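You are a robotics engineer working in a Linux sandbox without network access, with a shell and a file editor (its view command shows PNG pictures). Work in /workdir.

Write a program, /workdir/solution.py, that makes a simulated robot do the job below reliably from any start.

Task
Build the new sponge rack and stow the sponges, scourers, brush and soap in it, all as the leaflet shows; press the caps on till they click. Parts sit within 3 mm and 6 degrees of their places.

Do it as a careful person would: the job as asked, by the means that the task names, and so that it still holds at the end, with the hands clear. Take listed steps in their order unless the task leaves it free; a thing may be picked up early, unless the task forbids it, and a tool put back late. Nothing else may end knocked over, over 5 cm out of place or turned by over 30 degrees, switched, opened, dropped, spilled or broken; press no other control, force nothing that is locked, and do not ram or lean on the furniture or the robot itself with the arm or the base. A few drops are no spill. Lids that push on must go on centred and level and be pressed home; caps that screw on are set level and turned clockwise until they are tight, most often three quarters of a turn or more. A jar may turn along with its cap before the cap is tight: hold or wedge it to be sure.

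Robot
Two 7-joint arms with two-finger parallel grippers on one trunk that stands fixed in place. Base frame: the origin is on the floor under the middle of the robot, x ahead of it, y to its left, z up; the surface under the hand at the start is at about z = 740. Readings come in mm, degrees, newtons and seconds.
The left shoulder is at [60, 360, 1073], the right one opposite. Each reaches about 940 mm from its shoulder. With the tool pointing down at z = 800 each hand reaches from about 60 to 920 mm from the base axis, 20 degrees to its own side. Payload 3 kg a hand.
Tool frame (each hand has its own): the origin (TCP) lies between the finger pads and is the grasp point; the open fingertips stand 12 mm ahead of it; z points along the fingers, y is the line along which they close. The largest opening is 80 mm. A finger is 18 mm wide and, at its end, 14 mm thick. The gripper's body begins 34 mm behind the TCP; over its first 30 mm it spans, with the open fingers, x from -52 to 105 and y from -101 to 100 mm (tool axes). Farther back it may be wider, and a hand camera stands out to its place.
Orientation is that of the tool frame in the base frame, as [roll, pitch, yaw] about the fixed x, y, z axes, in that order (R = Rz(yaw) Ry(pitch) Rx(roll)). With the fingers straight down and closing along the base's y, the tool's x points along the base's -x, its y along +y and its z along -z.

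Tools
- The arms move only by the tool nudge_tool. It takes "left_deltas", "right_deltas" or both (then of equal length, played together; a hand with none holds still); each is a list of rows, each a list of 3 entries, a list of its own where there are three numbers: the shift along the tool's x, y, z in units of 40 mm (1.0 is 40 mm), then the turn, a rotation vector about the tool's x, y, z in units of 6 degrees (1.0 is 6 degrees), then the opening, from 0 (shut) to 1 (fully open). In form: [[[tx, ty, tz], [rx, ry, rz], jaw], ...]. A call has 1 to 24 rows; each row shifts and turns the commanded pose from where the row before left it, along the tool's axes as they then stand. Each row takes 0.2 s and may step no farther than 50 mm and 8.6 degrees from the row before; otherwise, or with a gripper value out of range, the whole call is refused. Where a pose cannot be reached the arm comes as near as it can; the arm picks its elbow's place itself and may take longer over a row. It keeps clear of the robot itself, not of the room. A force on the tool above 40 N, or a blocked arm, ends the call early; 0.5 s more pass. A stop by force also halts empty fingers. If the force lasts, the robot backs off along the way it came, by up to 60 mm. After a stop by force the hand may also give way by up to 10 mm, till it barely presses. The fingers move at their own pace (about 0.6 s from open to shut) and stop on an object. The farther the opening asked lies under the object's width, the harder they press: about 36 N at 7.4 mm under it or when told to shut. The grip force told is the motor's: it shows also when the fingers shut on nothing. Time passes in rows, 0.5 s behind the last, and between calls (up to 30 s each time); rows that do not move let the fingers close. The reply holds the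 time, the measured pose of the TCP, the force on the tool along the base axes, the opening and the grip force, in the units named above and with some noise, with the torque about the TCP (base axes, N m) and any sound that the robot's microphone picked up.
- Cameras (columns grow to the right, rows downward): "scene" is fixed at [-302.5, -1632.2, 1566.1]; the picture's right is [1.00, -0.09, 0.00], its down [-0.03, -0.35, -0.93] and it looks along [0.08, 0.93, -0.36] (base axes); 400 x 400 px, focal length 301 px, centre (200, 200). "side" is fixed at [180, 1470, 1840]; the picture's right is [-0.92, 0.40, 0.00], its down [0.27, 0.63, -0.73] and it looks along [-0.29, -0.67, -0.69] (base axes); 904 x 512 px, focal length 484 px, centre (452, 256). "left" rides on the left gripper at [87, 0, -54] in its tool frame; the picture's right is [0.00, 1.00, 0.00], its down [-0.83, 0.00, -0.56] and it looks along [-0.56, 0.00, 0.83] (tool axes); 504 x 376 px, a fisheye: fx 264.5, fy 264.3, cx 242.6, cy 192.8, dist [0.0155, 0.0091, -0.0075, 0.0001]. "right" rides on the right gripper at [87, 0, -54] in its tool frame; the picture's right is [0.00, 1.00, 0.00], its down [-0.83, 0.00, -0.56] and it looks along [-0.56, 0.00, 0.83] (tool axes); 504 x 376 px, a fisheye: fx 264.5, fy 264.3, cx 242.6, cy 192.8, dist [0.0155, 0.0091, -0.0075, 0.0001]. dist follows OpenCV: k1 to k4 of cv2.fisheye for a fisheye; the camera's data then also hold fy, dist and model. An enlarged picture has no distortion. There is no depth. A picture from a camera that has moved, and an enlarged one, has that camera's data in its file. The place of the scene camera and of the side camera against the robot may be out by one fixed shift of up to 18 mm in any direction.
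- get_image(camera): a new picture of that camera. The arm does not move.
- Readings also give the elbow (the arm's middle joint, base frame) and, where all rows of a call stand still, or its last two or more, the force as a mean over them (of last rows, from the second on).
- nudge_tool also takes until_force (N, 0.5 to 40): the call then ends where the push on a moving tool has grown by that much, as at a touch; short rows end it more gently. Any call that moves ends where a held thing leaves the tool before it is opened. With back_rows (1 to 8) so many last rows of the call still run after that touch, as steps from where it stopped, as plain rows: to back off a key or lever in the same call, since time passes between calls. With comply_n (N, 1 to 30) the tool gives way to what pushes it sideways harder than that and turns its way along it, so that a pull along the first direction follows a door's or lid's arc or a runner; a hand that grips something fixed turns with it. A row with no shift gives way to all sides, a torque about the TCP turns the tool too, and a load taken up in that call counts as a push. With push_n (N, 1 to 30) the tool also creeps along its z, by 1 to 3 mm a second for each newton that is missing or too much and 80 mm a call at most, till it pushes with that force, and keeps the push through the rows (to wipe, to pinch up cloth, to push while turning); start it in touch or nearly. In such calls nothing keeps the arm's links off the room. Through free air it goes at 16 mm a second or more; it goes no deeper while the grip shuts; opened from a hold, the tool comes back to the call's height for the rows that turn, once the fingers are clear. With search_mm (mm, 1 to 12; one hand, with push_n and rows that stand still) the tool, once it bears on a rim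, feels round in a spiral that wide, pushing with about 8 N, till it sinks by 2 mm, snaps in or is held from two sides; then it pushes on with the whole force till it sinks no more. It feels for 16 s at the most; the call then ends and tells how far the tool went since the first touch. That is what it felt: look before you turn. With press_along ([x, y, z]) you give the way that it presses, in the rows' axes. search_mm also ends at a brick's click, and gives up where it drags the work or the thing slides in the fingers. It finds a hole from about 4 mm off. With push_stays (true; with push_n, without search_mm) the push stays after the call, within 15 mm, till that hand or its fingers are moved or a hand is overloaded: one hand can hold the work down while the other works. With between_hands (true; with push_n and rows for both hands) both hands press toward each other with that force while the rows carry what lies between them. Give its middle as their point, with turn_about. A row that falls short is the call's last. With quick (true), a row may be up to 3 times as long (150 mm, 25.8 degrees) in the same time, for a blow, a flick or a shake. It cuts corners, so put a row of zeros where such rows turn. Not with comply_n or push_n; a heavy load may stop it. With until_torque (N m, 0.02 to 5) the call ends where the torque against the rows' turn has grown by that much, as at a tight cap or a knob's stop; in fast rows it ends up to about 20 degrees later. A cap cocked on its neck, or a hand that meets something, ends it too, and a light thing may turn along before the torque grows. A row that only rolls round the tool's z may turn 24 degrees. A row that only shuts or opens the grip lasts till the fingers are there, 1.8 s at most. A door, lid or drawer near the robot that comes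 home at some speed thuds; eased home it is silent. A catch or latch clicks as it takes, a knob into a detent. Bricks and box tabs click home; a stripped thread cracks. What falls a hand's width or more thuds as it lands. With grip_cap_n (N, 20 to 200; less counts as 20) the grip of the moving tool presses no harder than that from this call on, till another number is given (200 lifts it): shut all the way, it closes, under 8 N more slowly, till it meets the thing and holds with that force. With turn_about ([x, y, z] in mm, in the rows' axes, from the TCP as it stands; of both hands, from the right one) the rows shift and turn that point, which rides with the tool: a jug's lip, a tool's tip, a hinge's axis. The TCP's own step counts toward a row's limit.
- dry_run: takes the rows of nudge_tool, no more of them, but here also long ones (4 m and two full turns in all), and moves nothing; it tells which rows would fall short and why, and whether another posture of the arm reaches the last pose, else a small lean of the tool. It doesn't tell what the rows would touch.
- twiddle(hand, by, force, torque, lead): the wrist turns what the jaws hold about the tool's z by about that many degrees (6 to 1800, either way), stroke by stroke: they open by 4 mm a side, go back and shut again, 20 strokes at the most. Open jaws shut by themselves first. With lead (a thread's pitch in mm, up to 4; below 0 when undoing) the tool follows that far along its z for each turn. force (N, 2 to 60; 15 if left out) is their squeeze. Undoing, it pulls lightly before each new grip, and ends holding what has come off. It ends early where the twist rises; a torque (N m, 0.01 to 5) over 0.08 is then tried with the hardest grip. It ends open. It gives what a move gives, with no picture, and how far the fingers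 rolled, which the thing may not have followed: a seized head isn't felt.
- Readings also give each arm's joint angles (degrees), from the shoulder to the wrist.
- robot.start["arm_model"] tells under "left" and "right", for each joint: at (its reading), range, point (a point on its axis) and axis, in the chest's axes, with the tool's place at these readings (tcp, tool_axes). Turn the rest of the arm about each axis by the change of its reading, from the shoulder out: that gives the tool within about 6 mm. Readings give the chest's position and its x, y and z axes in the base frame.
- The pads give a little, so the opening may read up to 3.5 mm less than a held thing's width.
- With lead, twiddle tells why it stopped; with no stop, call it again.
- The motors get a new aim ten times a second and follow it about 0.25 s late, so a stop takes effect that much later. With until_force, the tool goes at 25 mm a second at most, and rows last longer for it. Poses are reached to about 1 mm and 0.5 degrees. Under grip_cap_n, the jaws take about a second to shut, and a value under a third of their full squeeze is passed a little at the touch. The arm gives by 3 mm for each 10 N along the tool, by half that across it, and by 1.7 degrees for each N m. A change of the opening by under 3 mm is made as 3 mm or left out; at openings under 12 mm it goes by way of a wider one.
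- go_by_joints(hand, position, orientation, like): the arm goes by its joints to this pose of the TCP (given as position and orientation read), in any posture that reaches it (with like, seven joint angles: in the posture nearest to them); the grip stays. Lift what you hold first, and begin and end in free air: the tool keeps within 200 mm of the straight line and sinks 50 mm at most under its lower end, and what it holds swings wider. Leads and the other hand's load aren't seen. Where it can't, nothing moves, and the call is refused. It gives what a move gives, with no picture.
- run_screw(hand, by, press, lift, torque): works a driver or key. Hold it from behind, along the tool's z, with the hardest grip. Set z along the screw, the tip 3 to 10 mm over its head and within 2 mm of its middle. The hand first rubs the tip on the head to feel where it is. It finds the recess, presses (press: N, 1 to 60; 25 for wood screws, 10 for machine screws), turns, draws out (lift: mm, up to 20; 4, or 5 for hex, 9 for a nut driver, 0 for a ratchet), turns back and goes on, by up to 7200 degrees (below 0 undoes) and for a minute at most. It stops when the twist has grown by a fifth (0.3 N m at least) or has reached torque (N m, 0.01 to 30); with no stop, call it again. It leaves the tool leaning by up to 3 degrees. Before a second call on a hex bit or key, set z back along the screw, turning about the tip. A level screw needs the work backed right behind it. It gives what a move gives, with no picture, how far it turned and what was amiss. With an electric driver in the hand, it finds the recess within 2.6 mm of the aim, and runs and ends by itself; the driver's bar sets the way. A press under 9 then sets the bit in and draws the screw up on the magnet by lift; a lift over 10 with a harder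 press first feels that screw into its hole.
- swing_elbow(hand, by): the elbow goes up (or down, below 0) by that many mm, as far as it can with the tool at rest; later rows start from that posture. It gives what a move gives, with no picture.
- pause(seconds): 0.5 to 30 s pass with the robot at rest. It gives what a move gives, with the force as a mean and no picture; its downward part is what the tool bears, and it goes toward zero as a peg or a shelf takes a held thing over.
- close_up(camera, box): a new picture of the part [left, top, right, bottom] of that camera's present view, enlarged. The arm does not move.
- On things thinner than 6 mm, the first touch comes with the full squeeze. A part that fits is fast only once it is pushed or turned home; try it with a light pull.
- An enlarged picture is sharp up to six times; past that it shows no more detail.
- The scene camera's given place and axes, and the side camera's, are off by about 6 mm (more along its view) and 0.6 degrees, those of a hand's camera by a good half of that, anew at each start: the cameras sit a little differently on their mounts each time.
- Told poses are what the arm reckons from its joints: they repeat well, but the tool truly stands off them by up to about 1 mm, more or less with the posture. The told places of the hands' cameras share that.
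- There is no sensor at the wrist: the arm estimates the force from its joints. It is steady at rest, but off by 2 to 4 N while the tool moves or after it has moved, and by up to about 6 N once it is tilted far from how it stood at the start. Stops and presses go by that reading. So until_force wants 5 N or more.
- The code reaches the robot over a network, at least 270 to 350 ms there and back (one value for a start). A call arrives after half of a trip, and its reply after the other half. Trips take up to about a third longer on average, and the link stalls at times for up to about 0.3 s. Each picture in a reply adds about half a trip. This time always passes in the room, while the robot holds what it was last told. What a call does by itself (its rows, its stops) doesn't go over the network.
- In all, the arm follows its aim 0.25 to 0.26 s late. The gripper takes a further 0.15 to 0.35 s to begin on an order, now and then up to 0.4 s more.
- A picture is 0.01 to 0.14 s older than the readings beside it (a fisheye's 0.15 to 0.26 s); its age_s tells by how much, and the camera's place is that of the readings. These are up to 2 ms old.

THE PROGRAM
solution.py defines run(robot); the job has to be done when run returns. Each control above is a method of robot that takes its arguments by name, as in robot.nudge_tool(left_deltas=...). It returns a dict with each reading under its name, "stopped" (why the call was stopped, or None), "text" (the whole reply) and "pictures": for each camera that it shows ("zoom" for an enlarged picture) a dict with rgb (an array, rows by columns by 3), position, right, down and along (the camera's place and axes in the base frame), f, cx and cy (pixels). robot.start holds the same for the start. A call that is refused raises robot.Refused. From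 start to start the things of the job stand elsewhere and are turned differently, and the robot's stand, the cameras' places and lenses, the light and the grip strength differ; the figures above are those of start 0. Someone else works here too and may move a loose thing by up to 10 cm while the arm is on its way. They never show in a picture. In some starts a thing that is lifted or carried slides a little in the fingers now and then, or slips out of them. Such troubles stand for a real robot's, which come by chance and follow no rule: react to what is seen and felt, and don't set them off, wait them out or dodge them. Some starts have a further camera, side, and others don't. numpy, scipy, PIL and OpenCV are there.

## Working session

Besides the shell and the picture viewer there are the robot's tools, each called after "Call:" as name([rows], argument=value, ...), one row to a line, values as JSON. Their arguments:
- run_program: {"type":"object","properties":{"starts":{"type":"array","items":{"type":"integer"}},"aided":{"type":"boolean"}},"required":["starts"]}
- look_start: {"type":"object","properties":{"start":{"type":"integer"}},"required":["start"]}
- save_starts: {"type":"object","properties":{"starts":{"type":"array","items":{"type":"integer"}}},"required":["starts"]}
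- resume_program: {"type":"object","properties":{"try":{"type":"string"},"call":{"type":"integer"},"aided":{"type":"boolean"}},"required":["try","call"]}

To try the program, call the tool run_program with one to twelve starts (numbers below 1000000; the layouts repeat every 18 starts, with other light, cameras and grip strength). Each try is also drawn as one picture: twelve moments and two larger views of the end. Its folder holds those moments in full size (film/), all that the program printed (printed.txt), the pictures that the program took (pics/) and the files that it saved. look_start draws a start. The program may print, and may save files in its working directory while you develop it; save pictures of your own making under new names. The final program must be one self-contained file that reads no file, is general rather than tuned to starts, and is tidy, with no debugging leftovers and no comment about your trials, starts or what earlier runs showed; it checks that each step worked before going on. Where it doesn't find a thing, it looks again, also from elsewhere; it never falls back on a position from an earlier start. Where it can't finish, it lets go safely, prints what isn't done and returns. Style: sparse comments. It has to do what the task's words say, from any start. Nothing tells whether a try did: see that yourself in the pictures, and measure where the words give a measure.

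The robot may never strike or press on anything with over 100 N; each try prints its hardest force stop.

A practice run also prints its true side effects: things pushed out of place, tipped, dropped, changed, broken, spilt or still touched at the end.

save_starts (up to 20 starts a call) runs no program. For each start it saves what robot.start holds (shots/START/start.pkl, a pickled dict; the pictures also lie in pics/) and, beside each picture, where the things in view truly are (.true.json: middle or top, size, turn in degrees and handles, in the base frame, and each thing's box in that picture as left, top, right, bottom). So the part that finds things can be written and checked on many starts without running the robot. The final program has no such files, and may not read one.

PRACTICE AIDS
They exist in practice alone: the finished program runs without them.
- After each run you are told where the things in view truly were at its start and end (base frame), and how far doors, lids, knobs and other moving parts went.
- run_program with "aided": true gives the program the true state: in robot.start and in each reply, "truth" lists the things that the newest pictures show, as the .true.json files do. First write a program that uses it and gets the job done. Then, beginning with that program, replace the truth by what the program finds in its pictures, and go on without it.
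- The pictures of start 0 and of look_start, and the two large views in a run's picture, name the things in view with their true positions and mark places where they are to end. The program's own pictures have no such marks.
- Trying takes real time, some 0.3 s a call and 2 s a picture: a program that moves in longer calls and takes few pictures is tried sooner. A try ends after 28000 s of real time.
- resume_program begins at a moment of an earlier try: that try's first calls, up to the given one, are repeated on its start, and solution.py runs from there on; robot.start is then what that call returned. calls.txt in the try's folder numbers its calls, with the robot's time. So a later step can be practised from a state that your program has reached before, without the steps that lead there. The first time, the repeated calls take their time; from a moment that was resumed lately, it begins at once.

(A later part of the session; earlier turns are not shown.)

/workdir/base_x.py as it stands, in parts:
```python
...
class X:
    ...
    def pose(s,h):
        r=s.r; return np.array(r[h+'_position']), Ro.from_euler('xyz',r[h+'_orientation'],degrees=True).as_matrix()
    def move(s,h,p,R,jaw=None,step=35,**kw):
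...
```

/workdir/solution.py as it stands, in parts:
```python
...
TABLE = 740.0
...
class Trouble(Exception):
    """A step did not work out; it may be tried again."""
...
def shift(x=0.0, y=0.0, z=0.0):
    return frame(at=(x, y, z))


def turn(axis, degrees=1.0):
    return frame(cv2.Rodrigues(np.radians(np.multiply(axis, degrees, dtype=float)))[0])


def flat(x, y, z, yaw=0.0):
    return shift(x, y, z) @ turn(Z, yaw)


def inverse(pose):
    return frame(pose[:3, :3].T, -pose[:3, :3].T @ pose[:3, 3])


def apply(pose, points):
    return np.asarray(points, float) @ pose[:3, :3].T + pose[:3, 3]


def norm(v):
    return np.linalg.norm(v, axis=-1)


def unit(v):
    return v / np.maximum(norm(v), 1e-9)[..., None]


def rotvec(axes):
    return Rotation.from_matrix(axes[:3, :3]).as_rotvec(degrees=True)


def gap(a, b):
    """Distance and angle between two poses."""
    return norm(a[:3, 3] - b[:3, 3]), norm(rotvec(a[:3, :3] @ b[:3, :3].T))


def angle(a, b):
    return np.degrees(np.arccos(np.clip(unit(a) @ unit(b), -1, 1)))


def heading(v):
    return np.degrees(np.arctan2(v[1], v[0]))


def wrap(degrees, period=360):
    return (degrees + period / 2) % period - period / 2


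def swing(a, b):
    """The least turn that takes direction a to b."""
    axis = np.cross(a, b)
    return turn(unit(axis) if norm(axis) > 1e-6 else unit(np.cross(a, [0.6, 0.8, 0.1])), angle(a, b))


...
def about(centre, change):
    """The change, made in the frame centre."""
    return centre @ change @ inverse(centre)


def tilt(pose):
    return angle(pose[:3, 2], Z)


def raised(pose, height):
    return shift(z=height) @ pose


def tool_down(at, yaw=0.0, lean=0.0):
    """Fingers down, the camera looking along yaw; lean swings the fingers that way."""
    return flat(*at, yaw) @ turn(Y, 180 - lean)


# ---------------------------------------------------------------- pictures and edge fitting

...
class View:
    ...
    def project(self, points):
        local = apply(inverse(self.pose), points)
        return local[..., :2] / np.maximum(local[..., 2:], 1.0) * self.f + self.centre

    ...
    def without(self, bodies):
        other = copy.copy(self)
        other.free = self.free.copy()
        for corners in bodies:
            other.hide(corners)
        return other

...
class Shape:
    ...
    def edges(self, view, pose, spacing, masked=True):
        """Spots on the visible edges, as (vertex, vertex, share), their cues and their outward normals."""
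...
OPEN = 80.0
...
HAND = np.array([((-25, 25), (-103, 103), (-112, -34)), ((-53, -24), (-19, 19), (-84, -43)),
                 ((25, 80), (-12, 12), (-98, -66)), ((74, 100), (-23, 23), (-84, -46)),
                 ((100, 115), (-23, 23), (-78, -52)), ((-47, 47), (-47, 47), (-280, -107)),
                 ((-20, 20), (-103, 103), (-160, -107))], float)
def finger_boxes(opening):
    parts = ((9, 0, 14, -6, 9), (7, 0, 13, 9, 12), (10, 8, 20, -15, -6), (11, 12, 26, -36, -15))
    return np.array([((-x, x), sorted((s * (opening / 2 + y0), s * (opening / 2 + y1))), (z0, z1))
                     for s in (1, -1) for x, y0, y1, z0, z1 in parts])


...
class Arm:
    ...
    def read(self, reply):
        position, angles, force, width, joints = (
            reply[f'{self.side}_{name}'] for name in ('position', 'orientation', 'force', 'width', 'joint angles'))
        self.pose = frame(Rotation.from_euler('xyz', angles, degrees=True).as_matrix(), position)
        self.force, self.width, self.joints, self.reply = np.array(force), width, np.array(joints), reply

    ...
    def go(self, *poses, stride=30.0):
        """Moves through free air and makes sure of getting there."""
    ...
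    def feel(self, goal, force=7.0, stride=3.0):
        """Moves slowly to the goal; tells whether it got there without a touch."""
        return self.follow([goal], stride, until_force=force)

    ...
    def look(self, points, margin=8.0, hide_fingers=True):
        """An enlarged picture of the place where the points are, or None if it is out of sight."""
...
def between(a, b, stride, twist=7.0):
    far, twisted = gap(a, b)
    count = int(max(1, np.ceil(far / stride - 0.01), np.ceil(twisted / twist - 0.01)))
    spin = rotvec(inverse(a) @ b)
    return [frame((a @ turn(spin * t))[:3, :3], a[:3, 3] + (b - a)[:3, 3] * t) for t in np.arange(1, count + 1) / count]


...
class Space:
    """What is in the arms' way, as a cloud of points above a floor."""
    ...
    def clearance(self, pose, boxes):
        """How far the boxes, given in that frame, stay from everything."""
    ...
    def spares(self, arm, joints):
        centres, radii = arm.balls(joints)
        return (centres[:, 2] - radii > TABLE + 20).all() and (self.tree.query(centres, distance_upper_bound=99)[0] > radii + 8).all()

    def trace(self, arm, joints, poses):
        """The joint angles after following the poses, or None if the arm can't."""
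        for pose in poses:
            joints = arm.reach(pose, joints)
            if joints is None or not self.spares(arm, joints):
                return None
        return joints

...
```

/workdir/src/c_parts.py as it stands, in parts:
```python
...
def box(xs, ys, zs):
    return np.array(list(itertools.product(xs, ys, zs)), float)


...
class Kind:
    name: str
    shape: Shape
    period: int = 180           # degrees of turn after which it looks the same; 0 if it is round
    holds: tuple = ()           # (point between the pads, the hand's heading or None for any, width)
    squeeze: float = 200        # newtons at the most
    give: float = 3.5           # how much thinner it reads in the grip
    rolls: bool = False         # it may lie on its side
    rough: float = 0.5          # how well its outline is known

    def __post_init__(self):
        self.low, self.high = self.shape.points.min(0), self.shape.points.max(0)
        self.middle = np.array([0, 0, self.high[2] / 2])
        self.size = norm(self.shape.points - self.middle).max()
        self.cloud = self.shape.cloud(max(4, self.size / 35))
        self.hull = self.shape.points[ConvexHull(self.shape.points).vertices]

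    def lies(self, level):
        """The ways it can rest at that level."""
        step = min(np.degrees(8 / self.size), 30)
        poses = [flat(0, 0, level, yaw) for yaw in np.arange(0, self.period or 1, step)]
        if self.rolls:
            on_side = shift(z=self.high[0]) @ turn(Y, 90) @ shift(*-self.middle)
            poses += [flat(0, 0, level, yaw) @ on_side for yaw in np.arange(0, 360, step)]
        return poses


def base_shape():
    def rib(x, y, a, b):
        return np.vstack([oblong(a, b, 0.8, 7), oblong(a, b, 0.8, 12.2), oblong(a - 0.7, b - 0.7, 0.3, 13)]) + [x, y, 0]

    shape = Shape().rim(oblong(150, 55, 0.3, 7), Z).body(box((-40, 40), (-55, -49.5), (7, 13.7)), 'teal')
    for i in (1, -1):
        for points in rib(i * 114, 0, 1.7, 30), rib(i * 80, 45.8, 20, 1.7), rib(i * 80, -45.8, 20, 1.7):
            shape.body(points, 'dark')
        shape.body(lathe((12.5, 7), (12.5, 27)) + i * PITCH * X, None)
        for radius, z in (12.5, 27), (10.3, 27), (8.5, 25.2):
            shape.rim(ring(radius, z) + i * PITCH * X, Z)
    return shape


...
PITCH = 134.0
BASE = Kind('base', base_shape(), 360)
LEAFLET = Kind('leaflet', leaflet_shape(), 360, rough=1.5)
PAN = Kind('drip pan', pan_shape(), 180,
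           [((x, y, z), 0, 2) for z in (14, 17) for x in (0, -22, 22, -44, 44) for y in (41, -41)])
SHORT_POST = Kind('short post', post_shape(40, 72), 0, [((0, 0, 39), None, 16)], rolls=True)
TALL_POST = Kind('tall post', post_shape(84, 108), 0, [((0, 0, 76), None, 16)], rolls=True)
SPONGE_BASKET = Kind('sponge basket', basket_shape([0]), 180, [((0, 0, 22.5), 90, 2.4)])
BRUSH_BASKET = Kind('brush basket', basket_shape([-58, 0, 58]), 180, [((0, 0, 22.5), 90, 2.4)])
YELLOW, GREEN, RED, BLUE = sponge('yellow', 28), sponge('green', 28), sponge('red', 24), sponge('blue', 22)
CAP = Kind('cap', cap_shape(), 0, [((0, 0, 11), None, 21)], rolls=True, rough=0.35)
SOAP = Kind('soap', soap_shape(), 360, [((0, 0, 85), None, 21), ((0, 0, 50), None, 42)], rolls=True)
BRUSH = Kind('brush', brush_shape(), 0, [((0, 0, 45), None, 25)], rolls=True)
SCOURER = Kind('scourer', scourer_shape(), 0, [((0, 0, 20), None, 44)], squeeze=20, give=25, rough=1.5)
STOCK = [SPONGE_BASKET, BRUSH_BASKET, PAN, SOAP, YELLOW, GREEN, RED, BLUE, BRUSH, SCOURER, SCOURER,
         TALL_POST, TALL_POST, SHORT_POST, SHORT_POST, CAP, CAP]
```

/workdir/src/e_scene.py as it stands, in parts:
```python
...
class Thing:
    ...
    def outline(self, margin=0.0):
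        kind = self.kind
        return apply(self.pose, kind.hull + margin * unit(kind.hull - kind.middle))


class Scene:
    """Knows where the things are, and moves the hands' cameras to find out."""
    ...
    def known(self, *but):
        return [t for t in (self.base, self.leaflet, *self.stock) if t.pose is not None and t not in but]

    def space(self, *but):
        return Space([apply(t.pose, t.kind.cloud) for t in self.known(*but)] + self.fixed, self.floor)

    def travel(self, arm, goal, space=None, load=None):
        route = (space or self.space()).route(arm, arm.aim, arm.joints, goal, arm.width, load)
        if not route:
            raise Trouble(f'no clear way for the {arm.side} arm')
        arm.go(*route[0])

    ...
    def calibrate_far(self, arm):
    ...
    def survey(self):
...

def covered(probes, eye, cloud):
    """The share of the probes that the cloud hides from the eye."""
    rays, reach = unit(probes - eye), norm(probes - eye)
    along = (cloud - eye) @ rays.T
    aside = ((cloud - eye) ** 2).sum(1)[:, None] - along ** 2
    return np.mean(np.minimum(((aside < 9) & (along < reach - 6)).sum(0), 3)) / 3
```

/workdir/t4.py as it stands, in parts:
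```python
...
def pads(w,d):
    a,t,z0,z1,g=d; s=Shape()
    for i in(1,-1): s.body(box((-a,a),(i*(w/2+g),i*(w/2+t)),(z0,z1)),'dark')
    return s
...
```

```bash
cd /workdir; python - <<'E'
s=open('src/e_scene.py').read()
a=s.index('def covered')
s=s[:a].rstrip()+'''

    def unblocked(self, thing, views):
        """The views without what solid things in front of this one cover."""
        solid = [t for t in self.known(thing, self.base, self.leaflet) if not t.kind.airy and norm(t.centre - thing.centre) < 250]
        return [view.without(t.outline(1) for t in solid if t.centre[2] > thing.centre[2] + 2
                             or norm(t.centre - view.eye) < norm(thing.centre - view.eye) - thing.kind.size) for view in views]

    def refine(self, thing, views, reach=7.0, doubt=False):
        """The thing's pose as the views show it, and how well it fits."""
        kind, views = thing.kind, self.unblocked(thing, views)
        centre = shift(*thing.centre)
        loose = min(np.degrees(reach / kind.size), 20)
        guesses = [thing.pose] + ([about(centre, change) @ thing.pose for change in kind.doubts(thing.pose)] if doubt else [])
        pose, share = max((fit(kind.shape, guess, views, centre, [reach] * 3 + [loose] * 3, reach, kind.rough) for guess in guesses),
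                          key=lambda found: found[1])
        rest = 90 * round(tilt(pose) / 90)
        if abs(tilt(pose) - rest) < np.degrees(2.5 * kind.rough / kind.size):
            centre = shift(*apply(pose, kind.middle))
            level = about(centre, turn(unit(np.cross(Z, pose[:3, 2])), rest - tilt(pose))) @ pose
            return fit(kind.shape, level, views, centre, [2, 2, 2, 0, 0, loose], 3 * kind.rough, kind.rough)
        return pose, share

    def inspect(self, arm, *things):
        """Two close views of the things, from different sides."""
        points, views = np.vstack([t.outline() for t in things]), []
        for _ in range(2):
            views.append(self.view(arm, points, views, things, margin=12))
        return views

    def locate(self, arm, thing):
        for _ in range(4):
            views = self.inspect(arm, thing)
            before = thing.centre
            pose, share = self.refine(thing, views, doubt=not thing.placed)
            if share < thing.kind.good:
                self.search(thing, views)
                continue
            thing.pose = pose
            if norm(thing.centre - before) < 12:
                return views
        raise Trouble(f'the {thing.kind.name} cannot be made out')


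'''+s[a:]
open('src/e_scene.py','w').write(s)
s=open('src/c_parts.py').read()
s=s.replace('''    rough: float = 0.5 ''','''    airy: bool = False          # one can see through it
    good: float = 0.3           # the share of its edges that agree where it truly is
    rough: float = 0.5 ''')
s=s.replace("[((0, 0, 22.5), 90, 2.4)])","[((0, 0, 22.5), 90, 2.4)], airy=True)")
s=s.replace('''

def base_shape''','''
    def doubts(self, pose):
        """Turns about its middle that a rough look may have missed."""
        axis = pose[:3, 2]
        if self is SOAP:
            return [turn(axis, degrees) for degrees in range(20, 360, 20)]
        if self is CAP:
            return [swing(axis, way) for way in box(*[(-1, 0, 1)] * 3) if way.any()]
        if self.rolls:
            return [turn(way, degrees) for way in (X, Y) for degrees in (-20, 20)]
        return []


def base_shape''')
open('src/c_parts.py','w').write(s)
E
cat > src/f_job.py <<'E'
# ---------------------------------------------------------------- the job

@dataclass(eq=False)
class Slot:
    """A place in the rack: a point on the part, or between the two parts, that it goes by."""
    kind: Kind
    parents: list
    point: tuple
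    depth: float = 0.0      # how far it slides into or onto them
    drop: float = 0.0       # how far under that point its underside ends
    thing: Thing = None

    @property
    def goal(self):
        points = [apply(parent.thing.pose, self.point) for parent in self.parents]
        along = points[1] - points[0] if len(points) > 1 else self.parents[0].thing.pose[:3, 0]
        return flat(*np.mean(points, 0) - self.drop * Z, heading(along))


def leaflet_steps(base):
    """The leaflet's steps in order; x runs to the right as seen from the rack's teal front."""
    base = Slot(BASE, [], (), thing=base)
    pan = Slot(PAN, [base], (0, 0, 7))
    short = [Slot(SHORT_POST, [base], (x, 0, 7), 20) for x in (-PITCH, PITCH)]
    lower = Slot(SPONGE_BASKET, short, (0, 0, 72), 32, 48)
    sponges = [Slot(kind, [lower], (x, 0, z)) for kind, x, z in
               ((YELLOW, -58, 3), (RED, 58, 3), (GREEN, -58, 31), (BLUE, 58, 27))]
    tall = [Slot(TALL_POST, [post], (0, 0, 72), 18, 18) for post in short]
    upper = Slot(BRUSH_BASKET, tall, (0, 0, 108), 24, 40)
    caps = [Slot(CAP, [post], (0, 0, 108), 10, 10) for post in tall]
    rest = [Slot(kind, [upper], (x, 0, 3)) for kind, x in ((SCOURER, 87), (SCOURER, 29), (BRUSH, -29), (SOAP, -87))]
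    return [pan, *short, lower, *sponges, *tall, upper, *caps, *rest]


@dataclass
class Way:
    """Which hand takes a thing, how, and which way round it is put down."""
    arm: Arm
    grip: np.ndarray
    width: float
    opening: float
    goal: np.ndarray


def alike(kind, pose):
    """All poses in which the thing sits as it does in this one."""
    return [pose @ turn(Z, yaw) for yaw in range(0, 360, kind.period or 15)]


def miss(kind, pose, goal):
    """How far (mm along x, y, z and degrees) a thing is from its goal."""
    turned = min(gap(pose, same)[1] for same in alike(kind, goal)) if kind.period else angle(pose[:3, 2], goal[:3, 2])
    return apply(pose, kind.middle) - apply(goal, kind.middle), turned


def backed(tool, distance):
    """The tool drawn back as nearly upward as it can without its fingers moving sideways."""
    return shift(*distance * unit(Z - tool[:3, 1] * tool[2, 1])) @ tool


def grips(kind, pose):
    """Ways to take the thing where it lies, as (cost, tool in its frame, width)."""
    lying = tilt(pose) > 35
    across = heading(np.cross(pose[2, :3], Z)) + 90 if tilt(pose) > 1 else 0
    for rank, (point, way, width) in enumerate(kind.holds):
        yaws = (way, way + 180) if way is not None else across + np.arange(0, 360, 180 if lying else 15)
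        leans = range(-135, 136, 15) if kind.rolls else (0, -15, 15, -30, 30) if way is None else (0, -10, 10, -20, 20)
        for yaw, lean, back in itertools.product(yaws, leans, (0, 3, 5.5) if kind.rolls and lying else (0, 2.5) if kind is CAP else (0,)):
            grip = tool_down(point, yaw, lean) @ shift(z=-3 - back)
            tool = pose @ grip
            slant = angle(tool[:3, 2], -Z)
            if slant < 50 and abs(tool[2, 1]) < 0.5:
                yield 4 * rank + 0.4 * slant + 0.6 * abs(lean) + 2 * back + 60 * abs(tool[2, 1]), grip, width


class Planner:
    """Finds a hand, a grip and a route that bring a thing from one pose to another."""

    def __init__(self, scene, thing):
        self.scene, self.kind = scene, thing.kind
        self.space = scene.space(thing)
        self.itself = Space([thing.kind.cloud], floor=-1e9)
        self.memory = {}

    def room(self, tool, opening):
        """The clearance of the tool at a thing and on its way there; the hand's counts less than the fingers'."""
        key = tool.round(1).tobytes(), opening
        if key not in self.memory:
            least = self.space.FAR
            for pose in tool, backed(tool, 12), backed(tool, 30):
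                if least > 0:
                    least = min(least, self.space.clearance(pose, finger_boxes(opening)), self.space.clearance(pose, HAND) - 3)
            self.memory[key] = least
        return self.memory[key]

    def posture(self, arm, tool):
        key = tool.round(1).tobytes(), arm.side
        if key not in self.memory:
            joints = arm.posture(tool)
            self.memory[key] = joints if joints is not None and self.space.spares(arm, joints) else None
        return self.memory[key]

    def picks(self, pose):
        found = []
        for cost, grip, width in grips(self.kind, pose):
            if self.itself.clearance(grip, np.append(HAND, finger_boxes(width + 7), 0)) < 1:
                continue
            rooms = [(self.room(pose @ grip, width + spare), spare) for spare in (8, 13, 20)]
            room, spare = max(rooms, key=lambda option: min(option[0], option[1] / 2))
            if room > 0.8:
                found.append((cost + 5 * max(0, 6 - min(room, spare / 2)), grip, width, min(width + spare, OPEN)))
        return found

    def way(self, pose, goals, depth=0.0, favourite=None):
        options = []
        for arm, (cost, grip, width, opening) in itertools.product(self.scene.arms, self.picks(pose)):
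            tool = pose @ grip
            span = norm((tool[:3, 3] - arm.shoulder)[:2])
            twist = abs(wrap(heading(tool[:3, 1]) - 90 - heading(tool[:3, 3] - arm.shoulder)))
            cost += twist / 10 + max(0, span - 650) / 10 + 30 * (arm is not favourite)
            options.append((cost, Way(arm, grip, width, opening, None)))
        best = None
        for cost, way in sorted(options, key=lambda option: option[0]):
            if best and cost >= best[0]:
                break
            arm, tool = way.arm, pose @ way.grip
            ends = [(gap(tool, goal @ way.grip)[1] / 10 + 6 * max(0, 4 - self.room(goal @ way.grip, way.width + 6)), goal)
                    for goal in goals if self.room(goal @ way.grip, way.width + 6) > 0.3]
            for extra, goal in sorted(ends, key=lambda end: end[0]):
                if (best and cost + extra >= best[0]) or self.posture(arm, tool) is None:
                    break
                if self.posture(arm, goal @ way.grip) is not None and self.carries(way, tool, goal @ way.grip, depth):
                    way.goal, best = goal, (cost + extra, way)
                    break
        return best and best[1]

    def carries(self, way, start, end, depth):
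        arm, lifted, above = way.arm, raised(start, LIFT), raised(end, depth + HOVER)
        joints = self.space.trace(arm, self.posture(arm, start), between(start, lifted, 30))
        route = joints is not None and self.space.route(arm, lifted, joints, above, way.width, (self.kind, way.grip))
        return bool(route) and self.space.trace(arm, route[1], between(above, end, 30)) is not None


LIFT, HOVER = 45.0, 35.0


class Job(Scene):
    def __init__(self, robot):
        super().__init__(robot)
        self.slots = leaflet_steps(self.base)
        self.held = None

    def plan(self, thing, slot, favourite):
        planner = Planner(self, thing)
        way = planner.way(thing.pose, alike(thing.kind, slot.goal), slot.depth, favourite)
        if not way:
            raise Trouble(f'no hand can bring the {thing.kind.name} to its place')
        return way

    def confirm(self, thing, views, reach):
        pose, share = self.refine(thing, views, reach)
        if share < thing.kind.good * 0.8:
            raise Trouble(f'the {thing.kind.name} is no longer where it was')
        thing.pose = pose

    def pick(self, thing, way, views):
        arm, kind = way.arm, thing.kind
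        behind = 12 - apply(inverse(way.grip), kind.hull)[:, 2].min()
        self.travel(arm, backed(thing.pose @ way.grip, np.clip(behind + 22, LIFT, 70)))
        arm.grip(way.opening)
        self.confirm(thing, [arm.look(thing.outline())], 2.0)
        self.confirm(thing, views + [arm.look(thing.outline())], 3.0)
        tool = thing.pose @ way.grip
        arm.go(backed(tool, np.clip(behind + 22, LIFT, 70)))
        if not arm.feel(tool, stride=4) and gap(arm.pose, tool)[0] > 2:
            raise Trouble(f'the fingers met something above the {kind.name}')
        pose, share = fit(kind.shape, thing.pose, [arm.look(thing.outline())], shift(*thing.centre), [1.5, 1.5, 0.3, 0, 0, 1], 5, kind.rough, 0.2)
        off = apply(inverse(arm.pose) @ pose @ way.grip, 3 * Z) - 3 * Z
        if share < kind.good * 0.7 or norm(off) > 4:
            raise Trouble(f'the {kind.name} is not between the fingers')
        arm.grip(max(way.width - 12, 0), kind.squeeze)
        if not way.width - kind.give - 0.5 < arm.width < way.width + 3:
            raise Trouble(f'the grip on the {kind.name} reads {arm.width} mm')
        way.grip = way.grip @ shift(-off[0], 0, -off[2])
        self.held = thing
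        arm.go(raised(arm.aim, LIFT), stride=8)

    def check_grip(self, thing, way):
        """Looks how the thing hangs in the hand, which may have changed since it was taken."""
        arm, kind = way.arm, thing.kind
        if arm.width < way.width - kind.give - 0.5:
            raise Trouble(f'the {kind.name} has slipped out')
        thing.pose = arm.pose @ inverse(way.grip)
        view = arm.look(thing.outline(), 15)
        centre = arm.pose @ swing(Z, unit(arm.pose[2, :3] * [1, 0, 1]))
        pose, share = fit(kind.shape, thing.pose, [view], centre, [1, 0.3, 3, 0.5, 2, 0.5], 4, kind.rough, 0.15)
        way.grip = inverse(pose) @ arm.pose
        thing.pose = pose

    def place(self, thing, way, depth):
        arm, kind = way.arm, thing.kind
        self.travel(arm, raised(way.goal @ way.grip, depth + HOVER), self.space(thing), (kind, way.grip))
        self.check_grip(thing, way)
        tool = way.goal @ way.grip
        arm.go(raised(tool, depth + HOVER - 5))
        arm.feel(raised(tool, depth + 6), stride=4)
        lag = arm.aim @ inverse(arm.pose)
        arm.feel(lag @ raised(tool, -2 if depth else -0.5), 25 if kind is CAP else 7, 2.5)
        left = (arm.pose - tool)[2, 3]
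        self.note = left
        thing.pose = arm.pose @ inverse(way.grip)
        self.release(arm, way.width + 6)

    def release(self, arm, opening):
        arm.grip(opening)
        self.held = None
        arm.feel(backed(arm.aim, 20), 10, 5)
        arm.go(backed(arm.aim, 45))
        arm.grip(OPEN)

    def put(self, slot):
        thing = slot.thing = min((t for t in self.stock if t.kind is slot.kind and not t.placed),
                                 key=lambda t: norm(t.centre - slot.goal[:3, 3]))
        arm = self.plan(thing, slot, self.active).arm
        for parent in slot.parents:
            self.locate(arm, parent.thing)
        views = self.locate(arm, thing)
        way = self.plan(thing, slot, arm)
        self.pick(thing, way, views)
        self.place(thing, way, slot.depth)
        thing.pose = min(alike(thing.kind, thing.pose), key=lambda pose: gap(pose, slot.goal)[1])
        thing.placed = True
        self.locate(arm, thing)
        return miss(thing.kind, thing.pose, slot.goal)


E
cat > ex/log.py <<'E'
import pickle, time, traceback
from PIL import Image
LOG=open('log.txt','w'); SHOTS=[]; CLOCK=[0,0]
def log(*a): print(f'[{CLOCK[0]} {CLOCK[1]:.0f}s]',*a,file=LOG,flush=True)
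def show(p): return np.round([*p[:3,3],heading(p[:3,0]),angle(p[:3,2],Z)],1).tolist()
def pack(v):
    d=dict(v.__dict__); d['cues']={}; return d
def draw(view,items,label='',spacing=4):
    im=np.clip(255*(view.rgb/230.)**0.8,0,255).astype(np.uint8)
    for shape,pose in items:
        P=apply(pose,shape.points)
        for a,b,s,cue,n in shape.edges(view,pose,spacing):
            for u in view.project(P[a]+(P[b]-P[a])*s[:,None]): im[int(np.clip(round(u[1]),0,im.shape[0]-1)),int(np.clip(round(u[0]),0,im.shape[1]-1))]=(255,0,60)
    cv2.putText(im,label,(3,14),0,.5,(255,255,0)); return im
def snap(views,kind,pose,label,guess=None):
    n=len(SHOTS); SHOTS.append(label)
    Image.fromarray(np.hstack([draw(v,[(kind.shape,pose)],f'{n} {label}') for v in views])).save(f'f{n:03d}.jpg',quality=88)
    pickle.dump((kind.name,pose,guess,[pack(v) for v in views]),open(f'f{n:03d}.pkl','wb'))
    return n
def wrap_method(cls,name,after=None,before=None):
    old=getattr(cls,name)
    def new(*a,**k):
        if before: before(*a,**k)
        t=time.process_time()
        try: r=old(*a,**k)
        except Trouble as e:
            if not getattr(e,'told',0): log('TROUBLE in',name,e); e.told=1
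            raise
        if after: after(r,time.process_time()-t,*a,**k)
        return r
    setattr(cls,name,new)
class Spy:
    def __init__(s,robot): s.r=robot; s.start=robot.start; s.Refused=robot.Refused
    def __getattr__(s,n):
        def f(**k):
            r=getattr(s.r,n)(**k); CLOCK[0]+=1; CLOCK[1]=r.get('time_s',CLOCK[1])
            side='left' if 'left_deltas' in k else 'right'
            extra={a:b for a,b in r.items() if not a.startswith(('left_','right_','chest')) and a not in('text','pictures','truth','time_s','stopped')}
            if r.get('stopped') or (extra and n!='dry_run'): log('  ',side,str(r['stopped'])[:110],extra,r.get(side+'_position'),r.get(side+'_force'),r.get(side+'_width'))
            return r
        return f
DEPTH=[0]
def _refine(r,t,s,thing,views,*a,**k):
    DEPTH[0]-=1
    log(' refine',thing.kind.name,show(r[0]),'share %.2f'%r[1],'moved',np.round(apply(r[0],thing.kind.middle)-thing.centre,1).tolist(),'f',snap(views,thing.kind,r[0],thing.kind.name,thing.pose))
wrap_method(Scene,'refine',_refine,lambda *a,**k:DEPTH.__setitem__(0,DEPTH[0]+1))
_fit=fit
def fit(shape,pose,views,*a,**k):
    r=_fit(shape,pose,views,*a,**k)
    if not DEPTH[0]:
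        kind=[k for k in STOCK+[BASE,LEAFLET] if k.shape is shape][0]
        log(' fit',kind.name,'share %.2f'%r[1],'moved',np.round(apply(r[0],kind.middle)-apply(pose,kind.middle),1).tolist(),rotvec(r[0]@inverse(pose)).round(1).tolist(),'f',snap(views,kind,r[0],kind.name+' fit',pose))
    return r
def _plan(w,t,s,thing,slot,*a):
    T=thing.pose@w.grip; P=w.goal@w.grip
    log('plan',thing.kind.name,w.arm.side,'slant %.0f->%.0f'%(angle(T[:3,2],-Z),angle(P[:3,2],-Z)),'yaw %.0f->%.0f'%(heading(T[:3,1])-90,heading(P[:3,1])-90),'grip',w.grip[:3,3].round().tolist(),'open',w.opening,'goal',show(w.goal),'%.1fs'%t)
wrap_method(Job,'plan',_plan)
wrap_method(Job,'pick',lambda r,t,s,thing,w,*a:log('picked width',w.arm.width,w.arm.force))
wrap_method(Job,'release',None,lambda s,arm,*a:log('release at',show(arm.pose),'aim',show(arm.aim),arm.force,'width',arm.width,'left',getattr(s,'note',None)))
wrap_method(Job,'put',lambda r,t,s,slot,*a:log('PUT',slot.kind.name,r,'cpu %.0f'%t))
E
cat > ex/e4.py <<'E'
def seed(S,robot,arm):
    T={}
    for t in robot.start['truth']: T[(t['name'],tuple(t['centre']))]=t
    free=list(T.values())
    for th in [S.base]+S.stock:
        for t in free:
            if all(w in t['name'] for w in th.kind.name.split()) and (th.kind.name!='brush' or 'pot' in t['name']):
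                th.pose=flat(*t['centre'],t['yaw'])@shift(*-th.kind.middle); free.remove(t); break
def search(S,thing,views):
    log('SEARCH',thing.kind.name); raise Trouble('lost')
Scene.search=search
def run(robot):
    robot=Spy(robot)
    S=Job(robot)
    views=S.survey()
    seed(S,robot,None); S.leaflet.pose=S.base.pose@shift(y=125)
    S.leaflet.pose=flat(698,150,740,-90)
    for arm in S.right,S.left: S.calibrate_far(arm)
    pickle.dump(dict(views=[pack(v) for v in views],cal={k:[pack(v) for v in V] for k,V in S.cal.items()},base=S.base.pose,pads={a:[(pack(v),t(0),2*s.points[-1,1]*-1-2) for s,v,t,_ in p] for a,p in S.pads.items()}),open('survey.pkl','wb'))
    S.floor=TABLE
    caps=[t for t in S.stock if t.kind is CAP]
    caps[0].pose=flat(377.5,-64.4,750); caps[1].pose=flat(388.9,-309.7,750.6,-99.6)@turn(Y,90)@shift(z=-10)
    for slot in S.slots:
        try: S.put(slot)
        except Trouble as e:
            log('FAILED',e); break
        finally:
            r=robot.get_image(camera='side'); log('truth',[(t['name'],t['centre'],t['yaw'],t['tilt']) for t in r['truth'] if norm(np.array(t['centre'])-S.base.centre)<200 and t['centre'][0]>500 and slot.kind.name.split()[0] in t['name']])
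E
cat > build.py <<'E'
import glob,sys
src=''.join(open(f).read() for f in sorted(glob.glob('/workdir/src/[a-y]_*.py')))
src+=''.join(open(f).read() for f in (sys.argv[1:] or ['/workdir/src/z_run.py']))
open('/workdir/solution.py','w').write(src); compile(src,'s','exec')
E
python build.py ex/log.py ex/e4.py
```

```text
(no output)
```

Call:
run_program(starts=[0], aided=true)

```text
start 0: the program ran to its end; ended at 388 s after 194 calls; force stops 0; side effects: none; picture: runs/012_start0/film.png
truly, at the start (base frame, mm): rack base middle [569.0, 144.0, 753.0], turned -86.0 degrees; drip pan middle [357.0, 83.0, 758.0], turned 89.0 degrees; sponge basket middle [481.0, 395.0, 765.0], turned -3.0 degrees; brush basket middle [458.0, 589.0, 764.0], turned -164.0 degrees; short post middle [456.0, 195.0, 786.0], turned -90.0 degrees; tall post middle [456.0, 255.0, 804.0], turned -90.0 degrees; short post middle [456.0, 105.0, 786.0], turned -90.0 degrees; tall post middle [456.0, 45.0, 804.0], turned -90.0 degrees; yellow dish sponge middle [450.0, -100.0, 764.0], turned -87.0 degrees; green dish sponge middle [540.0, -220.0, 764.0], turned -92.0 degrees; red dish sponge middle [450.0, -220.0, 762.0], turned -88.0 degrees; blue dish sponge middle [540.0, -100.0, 761.0], turned -93.0 degrees; soap dispenser middle [688.0, -190.0, 791.0], turned 93.0 degrees; pot brush middle [326.0, -251.0, 773.0], turned 157.0 degrees; wire scourer middle [622.0, -66.0, 767.0], turned -147.0 degrees; wire scourer middle [715.0, -111.0, 757.0], turned -147.0 degrees
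truly, at the end (base frame, mm): rack base middle [569.0, 144.0, 753.0], turned -86.0 degrees; drip pan middle [570.0, 145.0, 755.0], turned -86.0 degrees; sponge basket middle [569.0, 145.0, 786.0], turned -86.0 degrees; brush basket middle [458.0, 589.0, 764.0], turned -164.0 degrees; short post middle [560.0, 278.0, 783.0], turned -73.0 degrees; tall post middle [456.0, 255.0, 804.0], turned -90.0 degrees; short post middle [578.0, 11.0, 783.0], turned -89.0 degrees; tall post middle [456.0, 45.0, 804.0], turned -90.0 degrees; yellow dish sponge middle [432.0, -124.0, 764.0], turned -87.0 degrees; green dish sponge middle [540.0, -220.0, 764.0], turned -92.0 degrees; red dish sponge middle [450.0, -220.0, 762.0], turned -88.0 degrees; blue dish sponge middle [540.0, -100.0, 761.0], turned -93.0 degrees; soap dispenser middle [688.0, -190.0, 791.0], turned 93.0 degrees; pot brush middle [326.0, -251.0, 773.0], turned 157.0 degrees; wire scourer middle [622.0, -66.0, 767.0], turned -147.0 degrees; wire scourer middle [715.0, -111.0, 757.0], turned -147.0 degrees
```

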